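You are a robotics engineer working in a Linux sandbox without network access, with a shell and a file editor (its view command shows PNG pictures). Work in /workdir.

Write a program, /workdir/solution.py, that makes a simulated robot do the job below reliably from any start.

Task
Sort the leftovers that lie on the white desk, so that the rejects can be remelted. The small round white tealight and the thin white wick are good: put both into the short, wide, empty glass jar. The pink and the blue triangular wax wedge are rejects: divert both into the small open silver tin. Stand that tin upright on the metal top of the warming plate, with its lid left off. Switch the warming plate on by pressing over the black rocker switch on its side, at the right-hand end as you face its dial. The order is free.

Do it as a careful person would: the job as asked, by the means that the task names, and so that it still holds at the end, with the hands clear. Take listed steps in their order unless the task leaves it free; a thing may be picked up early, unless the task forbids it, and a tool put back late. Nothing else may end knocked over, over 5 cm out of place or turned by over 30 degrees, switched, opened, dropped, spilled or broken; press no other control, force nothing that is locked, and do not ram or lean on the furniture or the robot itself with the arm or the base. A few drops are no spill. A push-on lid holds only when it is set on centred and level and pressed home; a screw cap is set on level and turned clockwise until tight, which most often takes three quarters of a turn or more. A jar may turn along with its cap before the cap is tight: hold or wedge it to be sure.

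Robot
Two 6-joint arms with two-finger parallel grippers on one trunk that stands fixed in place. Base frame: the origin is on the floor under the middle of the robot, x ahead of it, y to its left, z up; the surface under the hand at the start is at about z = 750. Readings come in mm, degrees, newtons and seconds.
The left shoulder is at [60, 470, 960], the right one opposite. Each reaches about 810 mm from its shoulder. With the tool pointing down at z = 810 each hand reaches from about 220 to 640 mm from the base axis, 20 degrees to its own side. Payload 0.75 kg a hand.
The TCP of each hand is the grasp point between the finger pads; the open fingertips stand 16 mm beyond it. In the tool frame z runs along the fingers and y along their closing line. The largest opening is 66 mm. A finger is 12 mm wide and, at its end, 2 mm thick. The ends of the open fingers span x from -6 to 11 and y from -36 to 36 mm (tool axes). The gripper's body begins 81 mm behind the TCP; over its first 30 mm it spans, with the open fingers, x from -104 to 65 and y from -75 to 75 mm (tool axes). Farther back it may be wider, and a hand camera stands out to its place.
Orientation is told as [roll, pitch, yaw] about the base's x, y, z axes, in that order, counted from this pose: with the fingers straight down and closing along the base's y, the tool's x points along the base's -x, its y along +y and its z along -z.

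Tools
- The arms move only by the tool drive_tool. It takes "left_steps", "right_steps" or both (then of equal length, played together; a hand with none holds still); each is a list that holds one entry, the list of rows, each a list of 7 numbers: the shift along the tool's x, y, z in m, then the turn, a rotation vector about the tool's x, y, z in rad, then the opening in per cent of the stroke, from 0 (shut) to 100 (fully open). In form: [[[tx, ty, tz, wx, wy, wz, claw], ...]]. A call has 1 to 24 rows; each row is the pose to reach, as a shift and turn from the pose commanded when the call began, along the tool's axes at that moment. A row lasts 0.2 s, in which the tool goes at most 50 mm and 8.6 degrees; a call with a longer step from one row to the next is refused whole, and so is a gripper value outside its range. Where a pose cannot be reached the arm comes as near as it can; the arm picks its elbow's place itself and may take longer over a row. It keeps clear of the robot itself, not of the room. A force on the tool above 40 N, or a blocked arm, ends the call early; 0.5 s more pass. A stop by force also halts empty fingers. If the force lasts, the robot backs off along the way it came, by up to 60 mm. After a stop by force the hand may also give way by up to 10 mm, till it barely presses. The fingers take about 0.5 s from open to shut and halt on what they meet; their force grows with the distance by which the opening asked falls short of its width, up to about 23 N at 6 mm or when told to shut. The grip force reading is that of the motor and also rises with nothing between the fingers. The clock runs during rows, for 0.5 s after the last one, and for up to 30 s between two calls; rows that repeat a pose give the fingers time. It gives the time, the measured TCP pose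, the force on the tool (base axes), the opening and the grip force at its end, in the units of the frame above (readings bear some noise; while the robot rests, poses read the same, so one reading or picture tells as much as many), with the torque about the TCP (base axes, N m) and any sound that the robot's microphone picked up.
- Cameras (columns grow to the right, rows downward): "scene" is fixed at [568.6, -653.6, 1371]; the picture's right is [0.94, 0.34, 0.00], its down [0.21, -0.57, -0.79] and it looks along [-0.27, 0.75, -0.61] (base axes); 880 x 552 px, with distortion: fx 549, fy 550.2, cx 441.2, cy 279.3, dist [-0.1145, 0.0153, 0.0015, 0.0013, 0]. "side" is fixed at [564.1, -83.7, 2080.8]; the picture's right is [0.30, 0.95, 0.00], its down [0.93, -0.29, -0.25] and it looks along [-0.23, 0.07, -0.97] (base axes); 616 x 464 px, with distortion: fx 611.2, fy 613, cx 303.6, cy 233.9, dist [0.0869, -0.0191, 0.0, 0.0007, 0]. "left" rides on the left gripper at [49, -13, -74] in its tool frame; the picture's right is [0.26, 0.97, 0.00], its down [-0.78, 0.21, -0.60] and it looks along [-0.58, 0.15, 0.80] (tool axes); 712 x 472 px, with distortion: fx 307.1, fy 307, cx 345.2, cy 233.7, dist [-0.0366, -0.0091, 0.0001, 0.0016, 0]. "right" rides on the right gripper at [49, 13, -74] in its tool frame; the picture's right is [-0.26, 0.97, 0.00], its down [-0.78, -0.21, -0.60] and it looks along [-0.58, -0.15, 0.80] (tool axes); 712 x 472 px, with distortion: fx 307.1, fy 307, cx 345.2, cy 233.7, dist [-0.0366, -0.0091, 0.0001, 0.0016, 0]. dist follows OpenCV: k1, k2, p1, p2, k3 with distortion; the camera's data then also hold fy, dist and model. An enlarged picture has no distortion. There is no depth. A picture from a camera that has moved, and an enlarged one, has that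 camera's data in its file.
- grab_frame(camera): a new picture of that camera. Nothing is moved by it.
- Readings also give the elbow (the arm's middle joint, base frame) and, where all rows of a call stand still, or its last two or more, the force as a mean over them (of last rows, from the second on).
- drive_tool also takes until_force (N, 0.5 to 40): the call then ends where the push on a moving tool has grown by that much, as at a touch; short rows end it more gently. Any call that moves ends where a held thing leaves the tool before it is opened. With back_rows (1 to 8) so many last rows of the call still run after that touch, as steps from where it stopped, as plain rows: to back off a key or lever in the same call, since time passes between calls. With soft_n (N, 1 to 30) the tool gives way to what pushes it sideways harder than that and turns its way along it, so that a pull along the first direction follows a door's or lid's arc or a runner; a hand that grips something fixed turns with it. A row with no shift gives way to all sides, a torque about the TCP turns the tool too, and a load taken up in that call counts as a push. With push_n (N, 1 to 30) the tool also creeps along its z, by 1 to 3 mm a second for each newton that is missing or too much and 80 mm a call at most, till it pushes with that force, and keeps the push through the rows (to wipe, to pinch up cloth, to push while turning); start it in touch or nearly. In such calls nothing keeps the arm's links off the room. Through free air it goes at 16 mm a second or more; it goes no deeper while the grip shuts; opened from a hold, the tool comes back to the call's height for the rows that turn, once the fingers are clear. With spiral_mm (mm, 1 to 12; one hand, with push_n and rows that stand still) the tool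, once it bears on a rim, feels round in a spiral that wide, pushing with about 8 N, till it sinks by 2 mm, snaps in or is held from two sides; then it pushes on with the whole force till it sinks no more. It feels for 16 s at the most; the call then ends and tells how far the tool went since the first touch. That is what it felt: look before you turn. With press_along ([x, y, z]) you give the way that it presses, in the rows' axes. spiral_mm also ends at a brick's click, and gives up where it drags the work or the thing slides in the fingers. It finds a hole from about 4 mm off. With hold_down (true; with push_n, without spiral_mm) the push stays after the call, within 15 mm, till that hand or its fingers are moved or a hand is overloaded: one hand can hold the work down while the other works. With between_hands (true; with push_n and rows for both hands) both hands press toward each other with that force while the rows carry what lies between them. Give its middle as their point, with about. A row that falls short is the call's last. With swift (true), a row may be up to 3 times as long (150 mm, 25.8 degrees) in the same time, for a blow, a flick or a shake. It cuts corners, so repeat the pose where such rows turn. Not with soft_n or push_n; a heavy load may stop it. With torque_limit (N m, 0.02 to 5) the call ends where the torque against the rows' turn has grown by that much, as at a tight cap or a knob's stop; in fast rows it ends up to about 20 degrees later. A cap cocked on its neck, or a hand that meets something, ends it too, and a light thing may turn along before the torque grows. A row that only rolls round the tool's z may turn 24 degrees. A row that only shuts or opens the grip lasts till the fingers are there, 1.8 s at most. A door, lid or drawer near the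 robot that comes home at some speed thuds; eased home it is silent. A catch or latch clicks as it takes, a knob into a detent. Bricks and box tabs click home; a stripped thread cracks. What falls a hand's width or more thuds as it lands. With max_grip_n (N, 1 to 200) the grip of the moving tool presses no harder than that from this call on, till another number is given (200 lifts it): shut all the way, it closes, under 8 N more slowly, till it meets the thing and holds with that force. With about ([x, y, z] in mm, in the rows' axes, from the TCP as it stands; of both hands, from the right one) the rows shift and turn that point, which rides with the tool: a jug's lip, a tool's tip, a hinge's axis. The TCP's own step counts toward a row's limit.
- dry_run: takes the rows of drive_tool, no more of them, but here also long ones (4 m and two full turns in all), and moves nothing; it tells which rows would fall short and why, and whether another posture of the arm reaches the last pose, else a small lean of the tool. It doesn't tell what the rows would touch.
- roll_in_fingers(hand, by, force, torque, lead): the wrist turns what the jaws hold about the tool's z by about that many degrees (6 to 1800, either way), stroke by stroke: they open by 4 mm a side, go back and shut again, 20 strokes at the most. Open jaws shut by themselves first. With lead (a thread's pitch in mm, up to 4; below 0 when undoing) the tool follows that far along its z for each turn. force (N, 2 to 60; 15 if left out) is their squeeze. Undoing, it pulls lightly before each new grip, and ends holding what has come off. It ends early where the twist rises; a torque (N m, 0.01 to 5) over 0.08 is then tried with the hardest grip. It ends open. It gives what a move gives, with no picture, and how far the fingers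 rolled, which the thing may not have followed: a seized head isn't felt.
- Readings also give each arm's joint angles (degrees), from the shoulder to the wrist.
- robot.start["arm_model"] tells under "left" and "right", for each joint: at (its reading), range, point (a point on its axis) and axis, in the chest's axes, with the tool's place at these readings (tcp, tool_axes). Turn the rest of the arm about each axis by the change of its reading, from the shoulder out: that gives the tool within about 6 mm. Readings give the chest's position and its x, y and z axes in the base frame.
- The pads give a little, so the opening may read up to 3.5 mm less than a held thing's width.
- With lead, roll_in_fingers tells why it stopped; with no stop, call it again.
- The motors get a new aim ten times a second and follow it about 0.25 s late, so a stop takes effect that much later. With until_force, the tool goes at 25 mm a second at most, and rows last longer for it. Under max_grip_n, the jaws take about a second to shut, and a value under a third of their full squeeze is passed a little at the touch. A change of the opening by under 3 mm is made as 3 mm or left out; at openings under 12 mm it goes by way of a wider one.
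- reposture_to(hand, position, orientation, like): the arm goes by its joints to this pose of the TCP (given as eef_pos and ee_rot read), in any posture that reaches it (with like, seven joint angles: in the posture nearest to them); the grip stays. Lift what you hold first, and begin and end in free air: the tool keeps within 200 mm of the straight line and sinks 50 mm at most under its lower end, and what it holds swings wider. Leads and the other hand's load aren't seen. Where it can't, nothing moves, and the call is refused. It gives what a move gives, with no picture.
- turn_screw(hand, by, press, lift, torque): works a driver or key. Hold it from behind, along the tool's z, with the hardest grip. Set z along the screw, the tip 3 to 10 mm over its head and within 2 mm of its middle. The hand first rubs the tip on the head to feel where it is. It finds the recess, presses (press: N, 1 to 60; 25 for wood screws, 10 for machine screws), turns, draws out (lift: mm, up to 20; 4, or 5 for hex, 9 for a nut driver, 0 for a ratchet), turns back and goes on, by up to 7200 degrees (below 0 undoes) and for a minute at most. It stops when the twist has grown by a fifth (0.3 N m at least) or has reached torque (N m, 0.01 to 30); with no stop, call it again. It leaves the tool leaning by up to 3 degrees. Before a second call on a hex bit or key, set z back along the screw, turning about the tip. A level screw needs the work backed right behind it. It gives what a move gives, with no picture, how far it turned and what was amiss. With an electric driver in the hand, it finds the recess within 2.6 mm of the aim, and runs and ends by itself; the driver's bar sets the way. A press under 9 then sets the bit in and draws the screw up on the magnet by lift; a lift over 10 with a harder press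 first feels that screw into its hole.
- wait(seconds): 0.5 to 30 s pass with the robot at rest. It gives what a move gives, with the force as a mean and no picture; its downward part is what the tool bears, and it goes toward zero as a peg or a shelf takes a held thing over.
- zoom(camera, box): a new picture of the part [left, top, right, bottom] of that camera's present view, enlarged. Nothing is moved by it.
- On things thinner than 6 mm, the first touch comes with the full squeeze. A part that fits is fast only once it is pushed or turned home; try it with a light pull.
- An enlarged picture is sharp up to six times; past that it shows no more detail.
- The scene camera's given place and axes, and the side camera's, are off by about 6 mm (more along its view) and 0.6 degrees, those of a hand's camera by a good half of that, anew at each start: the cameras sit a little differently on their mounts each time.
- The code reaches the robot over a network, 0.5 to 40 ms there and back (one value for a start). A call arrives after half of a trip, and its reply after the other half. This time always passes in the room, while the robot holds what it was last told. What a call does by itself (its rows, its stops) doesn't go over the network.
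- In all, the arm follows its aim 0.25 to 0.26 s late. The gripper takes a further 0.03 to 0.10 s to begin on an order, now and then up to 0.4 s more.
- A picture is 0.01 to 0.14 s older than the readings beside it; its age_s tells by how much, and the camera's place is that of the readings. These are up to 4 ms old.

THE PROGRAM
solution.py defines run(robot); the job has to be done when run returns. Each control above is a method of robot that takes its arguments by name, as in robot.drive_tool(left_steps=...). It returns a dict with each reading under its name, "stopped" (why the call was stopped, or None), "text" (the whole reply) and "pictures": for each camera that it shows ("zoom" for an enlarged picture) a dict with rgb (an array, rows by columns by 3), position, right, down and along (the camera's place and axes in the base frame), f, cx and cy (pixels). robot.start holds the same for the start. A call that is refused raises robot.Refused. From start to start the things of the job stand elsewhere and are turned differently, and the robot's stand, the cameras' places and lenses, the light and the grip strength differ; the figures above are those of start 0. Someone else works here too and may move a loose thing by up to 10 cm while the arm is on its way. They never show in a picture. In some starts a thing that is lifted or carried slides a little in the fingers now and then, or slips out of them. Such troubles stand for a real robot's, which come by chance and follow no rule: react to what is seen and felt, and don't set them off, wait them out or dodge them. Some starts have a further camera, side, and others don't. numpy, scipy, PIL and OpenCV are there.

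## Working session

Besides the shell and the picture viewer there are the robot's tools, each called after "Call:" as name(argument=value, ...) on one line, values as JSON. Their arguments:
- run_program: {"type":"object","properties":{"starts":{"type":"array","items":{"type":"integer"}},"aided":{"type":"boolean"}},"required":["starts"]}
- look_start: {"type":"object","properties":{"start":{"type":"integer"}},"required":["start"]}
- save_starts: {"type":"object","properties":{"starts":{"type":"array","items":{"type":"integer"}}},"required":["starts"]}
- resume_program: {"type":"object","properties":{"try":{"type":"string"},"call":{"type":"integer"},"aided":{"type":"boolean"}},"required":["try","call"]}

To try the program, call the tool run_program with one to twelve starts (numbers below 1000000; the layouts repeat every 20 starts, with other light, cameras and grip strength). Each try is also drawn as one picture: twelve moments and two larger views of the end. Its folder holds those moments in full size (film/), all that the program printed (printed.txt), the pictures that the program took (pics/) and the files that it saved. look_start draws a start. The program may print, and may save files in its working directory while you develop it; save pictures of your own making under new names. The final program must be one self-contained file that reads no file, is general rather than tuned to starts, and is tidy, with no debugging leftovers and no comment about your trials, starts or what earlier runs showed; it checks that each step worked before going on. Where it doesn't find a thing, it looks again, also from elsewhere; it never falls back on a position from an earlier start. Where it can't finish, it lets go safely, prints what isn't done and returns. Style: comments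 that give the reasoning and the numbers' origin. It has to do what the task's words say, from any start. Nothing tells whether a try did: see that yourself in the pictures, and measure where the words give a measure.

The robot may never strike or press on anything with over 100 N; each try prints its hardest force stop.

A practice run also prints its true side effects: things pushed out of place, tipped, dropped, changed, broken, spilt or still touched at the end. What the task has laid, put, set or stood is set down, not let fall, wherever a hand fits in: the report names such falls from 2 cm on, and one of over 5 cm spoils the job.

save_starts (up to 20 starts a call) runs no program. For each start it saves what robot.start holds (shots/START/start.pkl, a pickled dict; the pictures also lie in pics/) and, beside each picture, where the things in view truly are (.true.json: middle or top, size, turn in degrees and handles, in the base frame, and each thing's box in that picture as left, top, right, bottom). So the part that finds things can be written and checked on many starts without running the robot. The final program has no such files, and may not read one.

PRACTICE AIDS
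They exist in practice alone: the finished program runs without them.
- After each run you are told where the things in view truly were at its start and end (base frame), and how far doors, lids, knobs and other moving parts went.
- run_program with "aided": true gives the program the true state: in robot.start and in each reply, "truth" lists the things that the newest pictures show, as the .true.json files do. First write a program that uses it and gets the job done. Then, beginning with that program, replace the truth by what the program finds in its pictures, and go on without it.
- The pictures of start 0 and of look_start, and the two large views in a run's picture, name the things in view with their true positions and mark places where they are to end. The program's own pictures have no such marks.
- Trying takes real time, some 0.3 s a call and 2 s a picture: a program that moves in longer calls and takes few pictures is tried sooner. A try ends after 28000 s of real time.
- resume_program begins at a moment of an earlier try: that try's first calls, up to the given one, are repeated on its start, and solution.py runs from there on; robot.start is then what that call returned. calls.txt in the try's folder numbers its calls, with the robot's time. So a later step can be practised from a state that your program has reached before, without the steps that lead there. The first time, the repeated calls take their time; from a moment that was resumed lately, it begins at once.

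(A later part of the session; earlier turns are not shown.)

```bash
cd /workdir && sed -n 520,1000p solution.py
```

```text
            asked = asked + 0.9 * short * moving + stick * (way - self.way)
            turned, self.way = way != self.way, way
            self.drive([self.chain.pose(asked)] * 2)

    def touch(self, pose):
        """Lower the tool to about this pose, till something stops it.

        The arm gives 1 to 2 N for each mm that it is held back, so steps of 2 mm are gentle.
        """
        self.slide(pose.moved(6 * UP), 8, within=1.5)
        self.slide(pose.moved(3 * UP))
        force, lag = self.force[2], self.pose.p[2] - pose.p[2] - 3
        for depth in range(0, 9, 2):
            if depth > 4 and self.joints_for(pose.moved(-depth * UP), 6) is None:
                break
            self.slide(pose.moved(-depth * UP), onward=True)
            held_back = self.pose.p[2] - pose.p[2] + depth - min(lag, 1)
            if held_back > 3 or (held_back > 1 and self.force[2] - force > 3.5):
                break

    def route(self, goal, solids, step, start=None):
        """Up, across and down to a pose, no higher than it takes to clear the solids."""
        start, points = start or self.pose, self.points()
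        ends = min(clearance(end.place(points), solids) for end in (start, goal))
        low = min(start.p[2], goal.p[2])
        for height in low + np.array([0, 15, 30, 45, 60, 80, 100, 125, 150, 180, 220, 260]):
            stops = [start] + [end.moved(UP * max(0, height - end.p[2])) for end in (start, goal)] + [goal]
            legs = [self.line(a, b, step) for a, b in zip(stops, stops[1:])
                    if a is stops[1] or np.linalg.norm(a.p - b.p) > 1]
            if any(leg is None for leg in legs):
                continue
            across = legs[int(height - start.p[2] > 1)]
            swept = np.array([self.pose_at(q).place(points) for q in across])
            # The jar may have been moved unseen, so all but the shortest ways pass above its rim.
            floor = DESK if np.linalg.norm(swept - swept[0], axis=2).max() < 30 else DESK + 82
            if min(clearance(swept, solids), swept[..., 2].min() - floor) >= min(18.0, max(ends - 1, 8.0)):
                return [q for leg in legs for q in leg]
        return None

    def travel(self, goal, solids, step=30.0, within=None):
        """Go to a pose by a way that clears the solids."""
        if self.unsure:
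            self.find_command()
        path = self.route(goal, solids, step)
        if path is None:
            # From one stretched pose to another the way leads back in, over the arm's own side.
            via = self.rest_pose(reach=380, swing=25)
            legs = self.route(via, solids, step), self.route(goal, solids, step, via)
            if None in legs:
                raise Failed(f"no clear way for the {self.side} arm to {goal.p.round()}")
            path = legs[0] + legs[1]
        self.follow(path + path[-1:])
        if within:
            self.settle(goal, within)

    def rest_pose(self, reach=270.0, swing=0.0):
        """High in front of its own shoulder, where the hand is out of everybody's way."""
        angle = self.chain.sign * swing
        return Pose(at_height(self.chain.shoulder + reach * heading(angle), 1030), rot_z(angle) @ TOOL_DOWN)

    def grip(self, opening, **options):
        self.claw = float(np.clip(opening, 0, STROKE))
        self.drive([self.command] * 3, **options)

    def ease(self):
        """Stop pressing: aim at the pose that the tool has."""
        self.way = np.zeros(6)
        self.drive([self.aim(self.q)])

    def feel(self):
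        self.take(self.robot.wait(seconds=0.5))

    def look(self, points=None, margin=1.25):
        """A picture from the hand's camera, enlarged round the points if some are given."""
        view = take_view(self.robot, self.side, self.pose.then(self.mount), points, margin)
        for side, (low, high) in itertools.product((-1, 1), ((0, 30), (30, 62))):
            corners = [finger_section(up, self.opening, side) for up in (low, high)]
            view.hide(self.pose.place(np.vstack(corners)), view.focal[0] / 55)
        if len(self.load):
            view.hide(self.pose.place(self.load), view.focal[0] / 30)
        return view


def take_view(robot, camera, pose, points=None, margin=1.25):
    """A new picture of a camera whose true pose is known, enlarged round the points if given."""
    if points is not None:
        whole = View(robot.start["pictures"][camera], pose)
        size = np.array(whole.grey.shape[::-1], float)
        uv = whole.project(points).reshape(-1, 2)
        # Past six times an enlargement shows no more.
        box = size * np.clip((np.ptp(uv, axis=0) * margin / size).max(), 1 / 6, 1)
        corner = np.clip((uv.min(axis=0) + uv.max(axis=0) - box) / 2, 0, size - box)
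        if box[0] < 0.8 * size[0]:
            reply = robot.zoom(camera=camera, box=[int(v) for v in (*corner, *(corner + box))])
            return View(reply["pictures"]["zoom"], pose)
    return View(robot.grab_frame(camera=camera)["pictures"][camera], pose)


# ------------------------------------------------------------------------------------------
# Calibration: each hand camera by the fingertips, everything else by the plate's holes
# ------------------------------------------------------------------------------------------

def edge_steps(grey, uv, normals, reach):
    """How far along each normal the picture brightens most steeply, and by how much in all."""
    ticks = np.arange(-reach, reach + 0.1, 0.25)
    profile = sample(grey, uv[:, None] + ticks[:, None] * normals[:, None])
    slope = ndimage.gaussian_filter1d(profile, 3, axis=1, order=1)
    weight = (slope - 0.5 * slope.max(axis=1, keepdims=True)).clip(0)
    return weight @ ticks / (weight.sum(axis=1) + 1e-9), profile[:, -1] - profile[:, 0]


def fit_mount(picture, mount, opening):
    """Move a hand camera in the tool frame till the dark fingertips are where it sees them.

    Returns the camera's frame and the share of the outline that agrees with it.
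    """
    points, tangents = [], []
    for side in (-1, 1):
        end, above = finger_section(0, opening, side), finger_section(24, opening, side)
        for a, b, count in ((end[0], above[0], 10), (end[3], end[2], 5), (above[3], end[3], 10)):
            points.append(np.linspace(a, b, count + 2)[1:-1])
            tangents.append(np.tile(side * unit(b - a), (count, 1)))
    points, tangents, view = np.vstack(points), np.vstack(tangents), View(picture, mount)
    outward = unit(view.project(points + tangents) - view.project(points))[:, ::-1] * [1, -1]
    shifts = np.array(list(itertools.product(np.arange(-14, 14.1, 1.0), repeat=3)))
    uv, tone = view.project(points - shifts[:, None]), np.sqrt(cv2.GaussianBlur(view.grey, (0, 0), 1.2))
    contrast = (sample(tone, uv + 2.5 * outward) - sample(tone, uv - 2.5 * outward)).mean(axis=1)

    def camera(x):
        return Pose(x[:3], rot_z(x[3])).then(mount)

    x = np.append(shifts[np.argmax(contrast)], 0.0)
    for _ in range(3):
        uv = view.project(points, camera(x))
        offset, rise = edge_steps(view.grey, uv, outward, 4)
        edge = uv + offset[:, None] * outward

        def misses(x):
            across = ((view.project(points, camera(x)) - edge) * outward).sum(axis=1)
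            return np.append(across * (rise > 25), x / [8, 8, 8, 2])

        fit = optimize.least_squares(misses, x, loss="soft_l1", f_scale=0.5)
        x = fit.x
    return camera(x), float(np.mean((np.abs(fit.fun[:-4]) < 1) & (rise > 25)))


def find_holes(view, low, high):
    """The 12 by 5 holes in the plate's top, sought between two corners.

    Returns those seen, in the plate's frame, and their pixels; or None.
    """
    sheet = view.sheet(low, high, PLATE_TOP, 0.5)
    grey = sheet.rgb.mean(axis=2)
    ground = cv2.medianBlur(grey.astype(np.uint8), 13).astype(np.float32)
    dark = cv2.GaussianBlur((ground - grey) / (ground + 20), (0, 0), 1.8)
    spots, depth = peaks(dark * (sheet.seen & (ground > 70)), 13, 0.035)
    xy = sheet.xy(spots)
    if len(xy) < 45:
        return None
    tree = spatial.cKDTree(xy)
    cells = np.array(list(itertools.product(range(-12, 13), repeat=2)))
    tried = np.zeros(len(xy), bool)
    for seed in range(len(xy)):
        # A hole inside the grid has two opposite pairs of neighbours, square to each other.
        gaps, near = tree.query(xy[seed], 5)
        arms = xy[near[1:]] - xy[seed]
        arms = arms[np.argsort(np.arctan2(arms[:, 1], arms[:, 0]))]
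        if (tried[seed] or gaps[1] < 8.5 or gaps[4] > 15.5
                or np.abs(arms[:2] + arms[2:]).max() > 2 or abs(unit(arms[0]) @ unit(arms[1])) > 0.35):
            continue
        guess, span = xy[seed] + cells @ (arms[:2] - arms[2:]) / 2, np.abs(cells).max(axis=1)
        for ring in (1, 2, 3, 5, 8, 12, 12):
            gaps, near = tree.query(guess)
            hit = (gaps < 1.6) & (span <= ring) & (depth[near] > 0.3 * depth[seed])
            warp = cv2.findHomography(np.float32(cells[hit]), np.float32(xy[near[hit]]))[0] \
                if hit.sum() >= 8 else None
            if warp is None:
                break
            guess = cv2.perspectiveTransform(np.float32([cells]), warp)[0]
        else:
            tried[near[hit]] = True
            found = number_holes(hit.reshape(25, 25), xy[near].reshape(25, 25, 2))
            if found:
                return found[0], view.project(at_height(found[1], PLATE_TOP))
    return None


def number_holes(hit, xy):
    """Match the hit cells of a lattice to HOLES, if exactly one place of the grid fits them."""
    for hit, xy in ((hit, xy), (hit.T, xy.swapaxes(0, 1))):
        counts = np.lib.stride_tricks.sliding_window_view(hit, (12, 5)).sum(axis=(2, 3))
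        second, best = np.sort(counts, axis=None)[-2:]
        if best >= 42 and best - second >= 2:
            i, j = np.unravel_index(counts.argmax(), counts.shape)
            hit, xy = hit[i:i + 12, j:j + 5], xy[i:i + 12, j:j + 5]
            basis = np.linalg.lstsq(np.c_[HOLES[hit.ravel(), :2], np.ones(best)], xy[hit], rcond=None)[0]
            # The dial faces the robot, so the plate's y points away from it and its x to the right.
            signs = [1 if basis[0, 1] < 0 else -1, 1 if basis[1, 0] > 0 else -1, 1]
            return HOLES[hit.ravel()] * signs, xy[hit]
    return None


def plate_frame(x):
    return Pose(at_height(x[:2], PLATE_TOP), rot_z(x[2]))


def sight_plate(view, low, high):
    """The plate's frame in the camera's, from its holes; None if they are not seen."""
    found = find_holes(view, low, high)
    if found is None:
        return None
    holes, uv = found
    frame = plate_frame([*(low + high)[:2] / 2, -90])
    for loss in ("linear", "soft_l1"):
        fit = optimize.least_squares(lambda x: (view.project(frame.nudged(x).place(holes)) - uv).ravel(),
                                     np.zeros(6), loss=loss, f_scale=0.3)
        frame = frame.nudged(fit.x)
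    # A tilt beyond all that the readings may be off by means that the holes were mismatched.
    sound = np.median(np.abs(fit.fun)) < 0.6 and frame.R[2, 2] > np.cos(np.radians(14))
    return view.pose.inverse().then(frame) if sound else None


def adjust(sightings, plate):
    """Fit the plate's place and the errors of the arms and fixed cameras to sightings of the plate.

    A sighting is (arm or fixed camera, joint readings, the plate's frame in the camera's).
    """
    owners = list(dict.fromkeys(owner for owner, *_ in sightings))
    spread = np.concatenate([[60, 60, 20]] + [owner.SPREAD for owner in owners])
    cuts = np.cumsum([3] + [len(owner.SPREAD) for owner in owners])[:-1]
    guess = np.array([*plate.p[:2], bearing(plate.R[:, 0])])

    def misses(x):
        place, *errors = np.split(x * spread, cuts)
        frame, out = plate_frame(guess + place), [x]
        for owner, q, seen in sightings:
            expected = owner.camera_at(q, errors[owners.index(owner)]).inverse().then(frame)
            # The readings' rounding and the holes' blur leave this much at 300 mm.
            noise = np.array([0.2, 0.2, 0.25, 0.04, 0.04, 0.04]) * max(1.0, np.linalg.norm(seen.p) / 300)
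            out.append(np.append(seen.p - expected.p, to_rotvec(seen.R @ expected.R.T)) / noise)
        return np.concatenate(out)

    start = optimize.least_squares(misses, np.zeros(len(spread)), max_nfev=8).x
    fit = optimize.least_squares(misses, start, loss="soft_l1", f_scale=2.0, max_nfev=8)
    place, *errors = np.split(fit.x * spread, cuts)
    for owner, own in zip(owners, errors):
        owner.errors = own
    return plate_frame(guess + place)


class FixedCamera:
    SPREAD = np.array([5, 5, 8, 0.5, 0.5, 0.5])     # the errors to expect, in the camera's frame
    q = None

    def __init__(self, robot, name):
        self.robot, self.name, self.errors = robot, name, np.zeros(6)
        self.told = given_pose(robot.start["pictures"][name])

    def camera_at(self, q, errors):
        return self.told.nudged(errors)

    def look(self, points=None, margin=1.25):
        return take_view(self.robot, self.name, self.told.nudged(self.errors), points, margin)


def vantage(arm, target, swing, reach, height, spin, slant):
    """A tool pose that shows the target slant degrees off the tool's axis, toward the fingertips.

    The wrist is at this reach and height, swung by so much from the target toward the arm's own side.
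    """
    wrist = at_height(arm.chain.shoulder, height)
    wrist += reach * heading(bearing(target - wrist) - arm.chain.sign * swing)
    axes = rot_z(bearing(target - wrist) + arm.chain.sign * spin) @ TOOL_DOWN
    sight = unit(np.array([-46.0, -arm.mount.p[1], 46 / np.tan(np.radians(slant))]))
    for _ in range(5):
        camera = wrist + axes @ (arm.mount.p + [0, 0, Chain.HAND])
        axes = from_rotvec(np.degrees(np.cross(axes @ sight, unit(target - camera)))) @ axes
    return Pose(wrist + axes[:, 2] * Chain.HAND, axes)


# Postures that differ in every joint, so that each joint's offset shows by itself.
VANTAGES = [(0, 420, 1220, 0, 14), (-14, 500, 1160, 45, 14), (0, 500, 1150, -10, 42), (22, 520, 1130, -45, 14),
            (25, 340, 1200, 20, 14), (5, 330, 1130, -25, 35), (10, 460, 1200, 0, 14), (-8, 420, 1230, -30, 14)]


def calibrate(arms, cameras):
    """Find the warming plate and, by its holes, the errors of the arms and the cameras."""
    plate = locate_plate(arms, cameras)
    sightings = []

    def sight(owner):
        # Until an arm is calibrated its camera may be 8 degrees off, 70 mm at this distance.
        known = any(earlier is owner for earlier, *_ in sightings)
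        reach = np.array([100, 130, 0]) if not known else np.array([60, 100, 0])
        view = owner.look(at_height(plate.p + reach * [[1, 1, 0], [1, -1, 0], [-1, 1, 0], [-1, -1, 0]], PLATE_TOP), 1)
        seen = sight_plate(view, plate.p - [130, 160, 0], plate.p + [130, 160, 0])
        if seen:
            sightings.append((owner, owner.q, seen))
        return seen is not None

    for arm in arms:
        arm.travel(arm.rest_pose(), [PLANK])
    for camera in cameras:
        sight(camera)
    for arm in arms:
        count = 0
        for place in VANTAGES:
            pose = vantage(arm, plate.p, *place)
            if count == 5 or arm.joints_for(pose) is None:
                continue
            arm.travel(pose, [PLANK] + plate_solids(plate), 40)
            if sight(arm):
                count += 1
                if count == 1:
                    plate = adjust(sightings, plate)
        if count < 3:
            raise Failed(f"the {arm.side} hand's camera saw the plate's holes only {count} times")
        arm.travel(arm.rest_pose(), [PLANK] + plate_solids(plate), 40)
    return adjust(sightings, plate)


def locate_plate(arms, cameras):
    """The plate's frame, roughly: from the fixed cameras, else from the hands, else from nearer."""
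    low, high = np.array([340, -300]), np.array([760, 450])
    tiles = [np.array([[x + a, y + b, PLATE_TOP] for a in (-150, 150) for b in (-150, 150)])
             for x in (540,) for y in (160, 0, 320, -160)]

    def views():
        for owner in cameras + arms:
            yield owner.look()
        for camera, tile in itertools.product(cameras, tiles):
            yield camera.look(tile, 1)
        for arm, tile in itertools.product(arms, tiles):
            pose = vantage(arm, tile.mean(axis=0), *VANTAGES[0])
            if arm.joints_for(pose) is not None:
                arm.travel(pose, [PLANK])
                yield arm.look(tile, 1)
                arm.travel(arm.rest_pose(), [PLANK])

    for view in views():
        seen = sight_plate(view, low, high)
        if seen:
            frame = view.pose.then(seen)
            return plate_frame([*frame.p[:2], bearing(frame.R[:, 0])])
    raise Failed("the warming plate was not found")


# ------------------------------------------------------------------------------------------
# Finding things. Every view is redrawn from above at the height of the edge that is sought,
# so one outline fits all cameras, and what lies at another height does not add up.
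# ------------------------------------------------------------------------------------------

def circle(radius, z, count=24):
    angles = np.linspace(0, 2 * np.pi, count, endpoint=False)
    return np.column_stack([radius * np.cos(angles), radius * np.sin(angles), np.full(count, float(z))])


# Outlines in each thing's own frame, whose origin lies under its middle where it stands.
# A wedge's tip points along y; the wick's tab is at its -x end.
WEDGE = np.array([[3, 19.5], [-3, 19.5], [-13.3, -5.5], [-12.3, -7], [-17.5, -19.3],
                  [17.5, -19.3], [12.3, -7], [13.3, -5.5]])
ON_EDGE = Pose(np.array([0.0, 3.0, 19.3]), rot_x(90))     # a wedge on its base, from the spot under it
WICK_TAB, WICK_END = np.array([-55.0, 0, 7.3]), np.array([55.0, 0, 1.3])
# The round things' sharp edges: the radii at each height.
RINGS = {"tin": {50: (29.5, 32.7), 40: (35.0,)}, "jar": {88: (36.5, 39.8), 4: (38.3,)},
         "lid": {11: (35.4,)}, "tealight": {16: (19.0,)}}


def is_level(place):
    """Whether a thing lies as it usually does. After a fall it may not."""
    return place.R[2, 2] > 0.9


class Sighting(NamedTuple):
    place: Pose
    score: float


class Area(NamedTuple):
    """Where to search: a box on a level, at step mm to the pixel, and outside of some solids."""
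    low: np.ndarray
    high: np.ndarray
    level: float = DESK
    step: float = 1.0
    solids: tuple = ()

    def round(self, middle, reach, step):
        """The square about a point, on the same level and outside of the same solids."""
        return self._replace(low=middle[:2] - reach, high=middle[:2] + reach, step=step)

    def gather(self, views, z, measure):
        """A measure of the views' sheets at z above the level, summed; and how many saw each place."""
        size = np.ceil((self.high - self.low) / self.step).astype(int)
        total, count = np.zeros((*size, 2), np.float32), np.zeros(size, np.float32)
        for view in views:
            shown = np.argwhere(view.sheet(self.low, self.high, self.level + z, 8 * self.step).seen) * 8
            if len(shown) < 6:
                continue
            first, last = np.maximum(shown.min(axis=0) - 8, 0), np.minimum(shown.max(axis=0) + 8, size)
            sheet = view.sheet(self.low + self.step * first, self.low + self.step * (last - 0.5),
                               self.level + z, self.step)
            if sheet.seen.any():
                total[first[0]:last[0], first[1]:last[1]] += measure(sheet) * sheet.seen[..., None]
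                count[first[0]:last[0], first[1]:last[1]] += sheet.seen
        return total, count

    def best(self, score, yaw=0.0, rim=0.0):
        """The highest peak of a map over this area, no nearer than rim to its border."""
        spots, heights = peaks(score, 7 / self.step, 0.0)
        spots = at_height(self.low + self.step * spots, self.level)
        good = np.all((spots[:, :2] > self.low + rim) & (spots[:, :2] < self.high - rim), axis=1)
        for solid in self.solids:
            good &= solid.beside(spots) > 8
        if not good.any():
            return Sighting(ORIGIN, 0.0)
        return Sighting(Pose(spots[good][0], rot_z(yaw)), float(heights[good][0]))


def square(middle, reach, step=0.5, solids=()):
    """The area about a point, on that point's level."""
    return Area(middle[:2] - reach, middle[:2] + reach, middle[2], step, tuple(solids))


def strongest(sightings):
    return max(sightings, key=lambda sighting: sighting.score)


def smooth(image, sigma):
    return cv2.GaussianBlur(np.asarray(image, np.float32), (0, 0), sigma)


def disc(radius):
    return cv2.getStructuringElement(cv2.MORPH_ELLIPSE, (2 * round(radius) + 1,) * 2)


def correlate(image, kernel):
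    return cv2.filter2D(np.asarray(image, np.float32), -1, kernel, borderType=cv2.BORDER_CONSTANT)


def edge_field(sheet):
    """The sharp edges' directions as cosine and sine of twice the angle, each about 1 strong.

    Glass and metal are darker or lighter than the desk as the light falls, so neither the
    sign nor the size of an edge counts.
    """
    tone = smooth(cv2.log(sheet.rgb + 15), 0.7)
    dx, dy = (cv2.Sobel(tone, -1, *order, scale=1 / (8 * sheet.step)) for order in ((0, 1), (1, 0)))
    xx, yy, xy = (cv2.transform(part, np.full((1, 3), 1 / 3)) for part in (dx * dx, dy * dy, dx * dy))
    grain = 3 * np.median((xx + yy)[sheet.seen][::7]) + 0.006 ** 2
    gain = sheet.seen / (cv2.dilate(xx + yy, disc(1 / sheet.step)) + grain)
    field = np.dstack([(xx - yy) * gain, 2 * xy * gain]).astype(np.float32)
    # Soft shadows give the same direction over a broad band, which this takes out.
    return 3 * (field - smooth(field, 2.5 / sheet.step))


def stencil(outlines, step):
    """Closed outlines drawn for correlation: two planes like an edge field's, and their weight."""
    half = int(max(np.abs(outline).max() for outline in outlines) / step) + 5
    planes = np.zeros((2 * half + 1, 2 * half + 1, 3), np.float32)
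    for outline in outlines:
        for a, b in zip(outline, np.roll(outline, 1, axis=0)):
            length, twice = np.linalg.norm(b - a), np.radians(2 * bearing(b - a))
            points = np.linspace(a, b, int(3 * length / step) + 2)
            cells = tuple(np.rint(points / step + half).astype(int).T)
            np.add.at(planes, cells, np.array([-np.cos(twice), -np.sin(twice), 1]) * length / len(points))
    return smooth(planes * len(outlines) / planes[..., 2].sum(), 0.5 / step)


@functools.lru_cache(maxsize=32)
def ring_stencil(radii, step):
    return stencil([circle(radius, 0, 90)[:, :2] for radius in radii], step)


@functools.lru_cache(maxsize=256)
def wedge_stencil(yaw, step):
    return stencil([WEDGE @ rot_z(yaw)[:2, :2].T], step)


def oblong(length, width, yaw=0.0):
    return np.array([[1, 1], [-1, 1], [-1, -1], [1, -1]]) * [length / 2, width / 2] @ rot_z(yaw)[:2, :2].T
```

```bash
cd /workdir && sed -n 1000,1460p solution.py
```

```text
def match(field, count, planes):
    """How well an outline fits at each place, and how much of it is seen there."""
    fit = correlate(field[..., 0], planes[..., 0]) + correlate(field[..., 1], planes[..., 1])
    return np.array([fit, correlate(count, planes[..., 2])])


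def ring_map(name, views, area):
    fit, seen = sum(match(*area.gather(views, z, edge_field), ring_stencil(radii, area.step))
                    for z, radii in RINGS[name].items())
    # A short arc, or one view among many, fits all sorts of things: what is not seen counts against.
    return fit / (seen + (0.15 + 0.1 * len(views)) * sum(map(len, RINGS[name].values())))


def tints(sheet):
    """Red over green and green over blue as logarithms, counted from the desk's own tint."""
    tone = cv2.log(smooth(sheet.rgb, 0.7) + 15)
    bright = tone[sheet.seen][::7]
    tone -= np.median(bright[bright[:, 1] >= np.percentile(bright[:, 1], 60)], axis=0)
    return tone[..., 0] - tone[..., 1], tone[..., 1] - tone[..., 2]


def wax_colours(sheet):
    """0 to 1: how like the pink and the blue wax each pixel is.

    Wood is as red as the pink but yellower, and the heat gun is far redder.
    """
    red, yellow = tints(sheet)
    return np.dstack([np.clip((depth - 1.5 * np.abs(yellow) - 0.03) / 0.1, 0, 1) * (depth < 0.75)
                      for depth in (red, -red)])


def wax_map(name, views, area, z=6.0):
    colours, count = area.gather(views, z, wax_colours)
    return colours[..., int(name == "blue wedge")] / (count + 0.1)


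def fit_flat_wedge(views, area):
    field, count = area.gather(views, 6.0, edge_field)
    maps = ((match(field, count, wedge_stencil(yaw, area.step)), yaw) for yaw in range(0, 360, 3))
    return strongest(area.best(fit / (seen + 0.25), yaw, 27) for (fit, seen), yaw in maps)


def patch(outline, step):
    """A filled outline drawn for correlation, which then gives the mean over it."""
    half = int(np.abs(outline).max() / step) + 1
    corners = np.int32(np.rint(outline[:, ::-1] / step + half))
    filled = cv2.fillConvexPoly(np.zeros((2 * half + 1,) * 2, np.float32), corners, 1)
    return filled / filled.sum()


def fit_wedge_on_edge(name, views, area):
    """A wedge that stands on an edge shows its colour in a strip at every height, to all views."""
    layers = {z: smooth(wax_map(name, views, area, z), 1 / area.step) for z in (0, 9, 18, 27, 36)}
    maps = ((np.mean([correlate(colour, patch(oblong(35 - 0.75 * z, 6, yaw), area.step))
                      for z, colour in layers.items()], axis=0), yaw) for yaw in range(0, 180, 5))
    place, share = strongest(area.best(share, yaw, 18) for share, yaw in maps)
    # Half of that share is about what a flat wedge's outline scores.
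    return Sighting(place.then(ON_EDGE), share / 2)


def find_wedge(name, views, area, near):
    """First by its colour, which fills a spot but little of what lies round it; then by its shape."""
    colour = wax_map(name, views, area)
    blob = area.best(smooth(colour, 7 / area.step) - smooth(colour, 21 / area.step))
    if blob.score < 0.15:
        return Sighting(ORIGIN, 0.0)
    area = area.round(blob.place.p, 40, 0.5)
    flat = fit_flat_wedge(views, area)
    # To one camera a wedge on an edge may look like a flat one, and scores up to 0.33 as such.
    least = LEAST[name] if near is None or is_level(near) else 0.45
    return flat if flat.score > least else fit_wedge_on_edge(name, views, area)


def ridges(image, sheet, least):
    """0 to 1: how far what is under 7 mm wide rises above its ground and the camera's grain."""
    rise = cv2.morphologyEx(image, cv2.MORPH_TOPHAT, disc(3.5 / sheet.step))
    grain = np.median(rise[sheet.seen][::7])
    return np.tanh((rise - grain) / (least + 3 * grain))


def yellow_lines(sheet):
    return ridges(sum(tints(sheet)), sheet, 0.02)


def thin_lines(sheet):
    """Two maps: of thin lines yellower or darker than the light ground beside them, and of dark spots."""
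    brush, broad = disc(3.5 / sheet.step), np.ones((2 * int(10 / sheet.step) + 1,) * 2)
    shade = cv2.log(smooth(sheet.rgb[..., 2], 0.7) + 15)
    # The gap between the plank and the desk shows the floor as a thin yellow line, too.
    light = cv2.morphologyEx(shade, cv2.MORPH_CLOSE, brush) > np.percentile(shade[sheet.seen][::7], 80) - 0.7
    light = cv2.erode(np.uint8(light), brush, borderValue=0)
    lines = (ridges(-shade, sheet, 0.04) + yellow_lines(sheet)) / 2
    return np.dstack([lines * light, np.tanh(cv2.morphologyEx(shade, cv2.MORPH_BLACKHAT, broad) / 0.3)])


@functools.lru_cache(maxsize=512)
def wick_stencil(yaw, step):
    """The wick's line less the bare desk beside it and beyond its ends; and the line alone."""
    half = int(66 / step)
    grid = step * (np.moveaxis(np.indices((2 * half + 1,) * 2), 0, -1) - half)
    along, across = np.abs(np.moveaxis(grid @ rot_z(yaw)[:2, :2], -1, 0))
    line = np.exp(-0.5 * (across / max(1.1, step)) ** 2)
    within, beyond = line * (along < 55), line * (np.abs(along - 60) < 5)
    beside = np.exp(-0.5 * ((across - 8) / 2) ** 2) * (along < 45)
    contrast = (within - beyond) / within.sum() - beside / beside.sum()
    return np.float32(np.dstack([contrast, within / within.sum()]))


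def fit_wick(views, area, yaws, rim=0.0):
    """The best fit of the wick's line at one of these turns; which end is the tab is left open."""
    lines, count = area.gather(views, 4.3, thin_lines)
    lines = lines[..., 0] / np.maximum(count, 1)
    stencils = ((wick_stencil(yaw, area.step), yaw) for yaw in yaws)
    return strongest(area.best(correlate(lines, planes[..., 0]) / (0.3 + 0.7 * correlate(count > 0, planes[..., 1])),
                               yaw, rim) for planes, yaw in stencils)


def wick_near(views, area, place):
    """The wick, if it lies within 25 mm and 14 degrees of this place."""
    yaw = round(bearing(place.R[:, 0]))
    place, score = fit_wick(views, area.round(place.p, 90, 0.7), range(yaw - 14, yaw + 15), 65)
    if not score:
        return Sighting(place, score)
    near = area.round(place.p, 80, 1.0)
    dark, count = near.gather(views, WICK_TAB[2], thin_lines)
    # The tab is a grey disc of 14 mm; the free end has bare desk on both sides.
    beside = np.array([[x, y, 0] for x in range(50, 61) for y in (-6, -5, -4, -3, 3, 4, 5, 6)])
    ends = (place.place([-beside, beside])[..., :2] - near.low)[..., ::-1]
    tab, other = sample(dark[..., 1] / np.maximum(count, 1), ends).mean(axis=1)
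    turned = other > tab + 0.05 and sample(count, ends).min() > 0.5
    return Sighting(Pose(place.p, place.R @ rot_z(180 * turned)), score)


def find_wick(views, area):
    rough = fit_wick(views, area._replace(step=1.5), range(0, 180, 4))
    return wick_near(views, area, rough.place) if rough.score else rough


# The least score that counts as a sighting: above what shadows and other things' edges give.
# Big things come first, for each one that is found is ruled out as a place for the rest.
LEAST = {"jar": 0.14, "tin": 0.14, "lid": 0.17, "tealight": 0.22, "pink wedge": 0.3, "blue wedge": 0.3,
         "wick": 0.38}


def find(name, views, *areas, near=None):
    """A thing's place in one of the areas, or None. Near is the place that it is expected at."""
    def sight(area):
        if name in RINGS:
            return area.best(ring_map(name, views, area))
        if name == "wick":
            return wick_near(views, area, near) if near else find_wick(views, area)
        return find_wedge(name, views, area, near)

    place, score = strongest(map(sight, areas))
    return place if score > LEAST[name] else None


def lies_inside(name, view, foot):
    """Whether a view from above shows a thing in the vessel that stands at foot."""
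    area = square(foot, 85)
    distance = np.hypot(*(np.indices((340, 340)) * area.step - 85))
    if name == "tealight":
        # The jar's floor, 7 mm up, is an even grey to within a tenth. White wax is half as bright
        # again, and so is the shiny cup of a tealight on its side. The median takes out the wick.
        sheet = view.sheet(area.low, area.high, foot[2] + 7, area.step)
        floor = cv2.medianBlur(np.uint8(sheet.rgb[..., 1]), 15)[distance < 30]
        return np.percentile(floor, 95) > 1.3 * np.percentile(floor, 5)
    if name == "wick":
        # The glass is grey or green, and the wick runs straight through its middle.
        lines = yellow_lines(view.sheet(area.low, area.high, foot[2] + 50, area.step))
        strips = ([correlate(lines, patch(oblong(50, width, yaw), area.step)) for width in (2, 14)]
                  for yaw in range(0, 180, 3))
        return max((on - round_about)[distance < 20].max() for on, round_about in strips) > 0.4
    # A tenth of a wedge's 780 square mm, seen through the tin's mouth.
    return wax_map(name, [view], area, 50)[distance < 28].sum() * area.step ** 2 > 78


# Two upright faces of the plate's housing, as frames with x down and z out of the face:
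# at the middle of the black panel round the rocker, and at the POWER lamp beside the dial.
PANEL = Pose(np.array([154.0, 20.3, -57.7]), np.array([[0.0, 0, 1], [0, 1, 0], [-1, 0, 0]]))
LAMP = Pose(np.array([-93.5, -81.0, -65.0]), np.array([[0.0, 1, 0], [0, 0, -1], [-1, 0, 0]]))


def panel_shift(view, plate):
    """How far the switch's panel is seen from where the plate's frame puts it; None if unseen."""
    face, area = plate.then(PANEL), square(np.zeros(3), 50)
    field, count = area.gather([view.within(face)], 0, edge_field)
    fit, seen = match(field, count, stencil([oblong(37.5, 61.5)], area.step))
    place, score = area.best(fit / (seen + 0.25), rim=40)
    return face.R @ place.p if score > 0.45 else None


def lamp_is_lit(view, plate):
    """Unlit the lamp is dark red, a third as green as the light housing; lit it outshines it."""
    green = view.within(plate.then(LAMP)).sheet([-30, -30], [30, 30], 0, 0.5).rgb[..., 1]
    distance = np.hypot(*(np.indices(green.shape) * 0.5 - 30))
    return np.median(green[distance < 3.5]) > 0.75 * np.percentile(green[distance > 12], 90)


# ------------------------------------------------------------------------------------------
# Choosing how to take a thing and how to let it go
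# ------------------------------------------------------------------------------------------

# Points on each thing, in its own frame.
BODIES = {
    "tealight": np.vstack([circle(19, 0), circle(19, 16)]),
    "wick": np.vstack([np.linspace(WICK_TAB, WICK_END, 23), WICK_TAB + circle(7, 0, 8)[:, ::-1]]),
    "pink wedge": np.vstack([at_height(WEDGE, 0), at_height(WEDGE, 6)]),
    "blue wedge": np.vstack([at_height(WEDGE, 0), at_height(WEDGE, 6)]),
    "tin": np.vstack([circle(36, 0), circle(36, 38), circle(32, 50)]),
    "jar": np.vstack([circle(40, 0), circle(40, 88)]),
    "lid": np.vstack([circle(36, 0), circle(36, 11)]),
}


class Vessel(NamedTuple):
    inner: float        # the radius at which the fingers meet the mouth
    rim: float          # above its foot
    depth: float        # how far below the rim a thing may be held, over what already lies in there


VESSELS = {"jar": Vessel(34.5, 88.0, 62.0), "tin": Vessel(28.6, 50.0, 33.0)}
# How much wider than a thing the fingers open to let it go, and the room left beside them then.
LET_GO = {"tealight": (3.0, 0.0), "wick": (9.0, 3.0), "pink wedge": (5.0, 1.2), "blue wedge": (5.0, 1.2)}


def solid_of(name, place):
    body = place.place(BODIES[name])
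    if name == "wick":
        return Slab(place, (-56, 56), (-5, 5), body[:, 2].max())
    return Drum(place.p, np.hypot(*(body - place.p).T[:2]).max(), body[:, 2].max())


def tool_axes(yaw, lean=0.0, tilt=0.0):
    """The fingers close square to the heading yaw and point lean degrees from down toward it.

    A tilt about that heading makes one finger lower than the other.
    """
    return rot_z(yaw) @ rot_x(tilt) @ TOOL_DOWN @ rot_y(-lean)


def tips_at(point, axes):
    return Pose(np.asarray(point, float) - axes @ TIP, axes)


def backed(pose, distance):
    return pose.moved(-distance * pose.R[:, 2])


class Grip(NamedTuple):
    """A way to take a thing. Costs here only rank choices: 1 is about a mm less room or more fall."""
    tool: Pose          # in the thing's frame
    lean: float
    width: float        # of the thing between the fingers
    opening: float      # of the fingers on the way there
    cost: float


LEANS = (0, 10, -10, 20, -20, 28, 36, 44)


def grips(name, place):
    """All the ways to take a thing. A lean costs something but lets an arm reach farther."""
    def grip(x, y, z, yaw, lean, width, spare, cost=0.0, tilt=0.0):
        # Leaning or tilting lowers one corner of the tips; that corner is kept at z.
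        axes = tool_axes(yaw, lean, tilt)
        drop = [(TIP - finger_section(0, width + spare, side)) @ axes[2] for side in (-1, 1)]
        cost += 0.3 * abs(lean) + 0.8 * abs(tilt) + 0.8 * (18 - spare)
        return Grip(tips_at([x, y, z + np.max(drop)], axes), lean, width, width + spare, cost)

    if name == "tealight":
        # By its upper half: it then hangs far into the jar and may still slide a little.
        return [grip(0, 0, 8.5 - abs(lean) / 10, yaw, lean, 38, spare)
                for yaw, lean, spare in itertools.product(range(0, 360, 15), LEANS, (18, 10))]
    if name == "tin":
        # Too wide for the fingers, so by the wall of its neck, one finger inside.
        return [grip(*(side * 31 * heading(yaw + 90))[:2], 39, yaw, lean, 2, 18)
                for yaw, lean, side in itertools.product(range(0, 360, 15), LEANS, (-1, 1))]
    if name == "wick":
        # Near the free end, the fingers pointing toward the tab: that is part of the turn
        # which brings the wick upright over the jar.
        # Close beside the plank the hand has to tilt away from it.
        return [grip(x, 0, 0.3, yaw, lean * sign, 2.5, 12 if tilt else 18,
                     0.4 * abs(lean - 25) - 0.3 * abs(lean) + 0.3 * abs(x - (14 if tilt else 28)), tilt)
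                for x, lean, (yaw, sign), tilt in itertools.product(
                    (28, 40, 14, 0, -14), (35, 25, 15, 5, -5, -15, -25), ((180, 1), (0, -1)),
                    (0, 12, -12, 20, -20, 28, -28))]
    if not is_level(place):
        # A wedge on an edge: by its faces, a little above its centre of weight.
        upright = [grip(0, 0, 15, yaw + twist, lean, 6, spare, abs(twist) / 2)
                   for yaw, twist, lean, spare in itertools.product((0, 180), (0, -20, 20), LEANS, (22, 14))]
        return [grip._replace(tool=ON_EDGE.inverse().then(grip.tool)) for grip in upright]
    # A flat wedge: one finger flat on a side, the other on the corner opposite.
    lines = [(0, 0, 0, 39, 0), (-2.1, -12.0, -69.5, 34.5, 6), (2.1, -12.0, 69.5, 34.5, 6)]
    return [grip(x, y, 0.3, yaw + flip + twist, lean, width, spare, cost + abs(twist) / 2)
            for (x, y, yaw, width, cost), flip, twist, lean, spare
            in itertools.product(lines, (0, 180), (0, -10, 10), LEANS, (18, 10))]


def strain(arm, poses, points, solids):
    """How awkward these tool poses are; infinite if one is out of reach or touches a solid."""
    q = arm.joints_for(poses[0])
    if q is None or any(arm.joints_for(pose) is None for pose in poses[1:]):
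        return np.inf
    gap = clearance(np.array([pose.place(points) for pose in poses]), solids)
    if gap < 3 or poses[0].place(HAND_BODY)[:, 2].min() < DESK + 10:
        return np.inf
    return (0.5 * max(0, 58 - q[2]) + 0.3 * max(0, 30 - q[4]) + 0.05 * abs(q[3]) + 0.02 * abs(q[5])
            + 1.5 * max(0, 14 - gap))


def deepest(points, axes, vessel, margin):
    """Where the TCP is, from the middle of the rim, when these tool points are deepest in a vessel.

    The fingers are wedges and stop at the rim long before their tips are down.
    """
    shifts = np.arange(-70, 70.1, 2)[:, None] * unit(np.cross(axes[:, 1], UP))
    turned = points @ axes.T
    outside = np.linalg.norm(turned[None, :, :2] + shifts[:, None, :2], axis=2) > vessel.inner - margin
    height = np.maximum(np.where(outside, 1 - turned[:, 2], -np.inf).max(axis=1),
                        -vessel.depth - turned[:, 2].min())
    best = np.nonzero(height < height.min() + 0.4)[0]
    best = best[len(best) // 2]
    return shifts[best] + UP * height[best]


class Release(NamedTuple):
    """A tool pose, counted from the middle of a vessel's rim or from where a thing is to stand."""
    tool: Pose
    cost: float


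def fine_fingers(opening):
    return np.vstack([finger_section(up, opening, side) for up in range(0, 60) for side in (-1, 1)])


def releases_into(name, grip, vessel):
    """The ways to hold a thing so gripped low in a vessel. The lower it is, the less it falls."""
    load = grip.tool.local(BODIES[name])
    wider, margin = LET_GO[name]
    points = np.vstack([fine_fingers(grip.width + wider), HAND_BODY, load])
    if name == "wick":
        # Tab first and steep enough to go in: it is longer than the jar is wide.
        sign = np.sign(load[0, 0])
        leans = [(grip.lean + sign * steep, 0.5 * (70 - steep)) for steep in (70, 62, 55, 50)]
    else:
        leans = [(lean, 0.6 * abs(lean - grip.lean)) for lean in LEANS if abs(lean - grip.lean) <= 20]
    out = []
    for lean, cost in leans:
        axes = tool_axes(0, lean)
        tool = Pose(deepest(points, axes, vessel, margin), axes)
        hang = tool.place(load)[:, 2]
        if abs(lean) <= 60 and hang.mean() < (-5 if name == "wick" else 0):
            low = hang.min() if name == "wick" else hang.mean()
            out.append(Release(tool, cost + 0.2 * abs(lean) + low))
    least = min((release.cost for release in out), default=0)
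    return [Release(Pose(np.zeros(3), rot_z(yaw)).then(tool), cost - least)
            for (tool, cost), yaw in itertools.product(out, range(0, 360, 15))]


def releases_level(grip):
    """The ways to set a thing so gripped down as it stood: any turn about the upright."""
    return [Release(Pose(np.zeros(3), rot_z(yaw)).then(grip.tool), 0.0) for yaw in range(0, 360, 15)]


def cheapest(options, extra_cost):
    """The option with the least sum of its own cost and the extra one, and that sum."""
    best, least = None, np.inf
    for option in sorted(options, key=lambda option: option.cost):
        if option.cost >= least:
            break
        total = option.cost + extra_cost(option)
        if total < least:
            best, least = option, total
    return best, least


# The rocker is 11 by 19 mm. This point of the plate's frame is 4 mm under its raised upper end.
ROCKER = np.array([161.6, 8.6, -50.5])


class Press(NamedTuple):
    tool: Pose          # in the plate's frame, just touching the rocker
    cost: float


def presses():
    """The ways to touch the rocker with the upper edge of the shut fingertips.

    Square to the plate's end is best, but the switch is at the limit of the right arm's reach,
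    and pointing more along the arm makes it longer.
    """
    edge, out = finger_section(0, 0, 1)[3], []
    for skew, lean in itertools.product((0, 10, 20, 30, 40, 50), (35, 45, 55, 62, 70)):
        axes = tool_axes(180 - skew, lean)
        out.append(Press(Pose(ROCKER - axes @ edge, axes), 0.25 * skew + 0.3 * abs(lean - 45)))
    return out


# ------------------------------------------------------------------------------------------
# Keeping track of the desk
# ------------------------------------------------------------------------------------------

GOES_INTO = {"tealight": "jar", "wick": "jar", "pink wedge": "tin", "blue wedge": "tin"}
AREA = np.array([[185.0, -440.0], [690.0, 440.0]])      # the part of the desk that is searched
TILES = [(300, -280), (300, 0), (300, 280), (540, -260), (540, -20)]     # the fixed cameras' parts of it
# Where each hand looks down at it: x, y and the lean toward +x. Each sees a strip across the desk.
OVERVIEWS = {"left": [(240, 260, -5), (390, 260, 0), (400, 30, 12), (240, 30, -3)],
             "right": [(240, -250, -5), (400, -250, 0), (560, -230, 18), (300, -40, 3)]}


class Lost(Failed):
    """A thing is not found, however it is looked for."""


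def overview(arm, x, y, lean, distance=290.0):
    return backed(tips_at([x, y, DESK], rot_y(-lean) @ tool_axes(arm.chain.sign * 15)), distance)


def looking_down(arm, point, distance):
    """The steepest pose within reach from which a hand's camera sees a point, or None."""
    for lean in (-8, 10, 25, 40):
        pose = backed(tips_at(point, tool_axes(bearing(point - arm.chain.shoulder), lean)), distance)
        if arm.joints_for(pose) is not None:
            return pose
    return None


def has_moved(name, before, after, distance):
    """Whether any point of a thing lies farther than so many mm apart in two places of it."""
    return np.linalg.norm(before.place(BODIES[name]) - after.place(BODIES[name]), axis=1).max() > distance


class Desk:
    """The arms, the cameras and what is known of the things before them."""

    def __init__(self, robot):
        self.robot = robot
        self.arms = [Arm(robot, side) for side in ("left", "right")]
        self.cameras = [FixedCamera(robot, name) for name in ("scene", "side") if name in robot.start["pictures"]]
        self.plate = None
        self.places = {}        # where things were last seen standing
        self.done = set()
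        self.held = None        # (arm, name, grip)

    def prepare(self):
        """Calibrate the hand cameras, then the arms and fixed cameras, and look the desk over."""
        for arm in self.arms:
            fits = [fit_mount(self.robot.start["pictures"][arm.side], arm.mount, arm.opening)]
            # Dark things behind the fingertips hide part of their outline; the desk does not.
            for stop in OVERVIEWS[arm.side][::-1]:
                if fits[-1][1] < 0.93:
                    self.move(arm, overview(arm, *stop))
                    picture = self.robot.grab_frame(camera=arm.side)["pictures"][arm.side]
                    fits.append(fit_mount(picture, arm.mount, arm.opening))
            arm.mount, _ = max(fits, key=lambda fit: fit[1])
        self.plate = calibrate(self.arms, self.cameras)
        self.survey()
```

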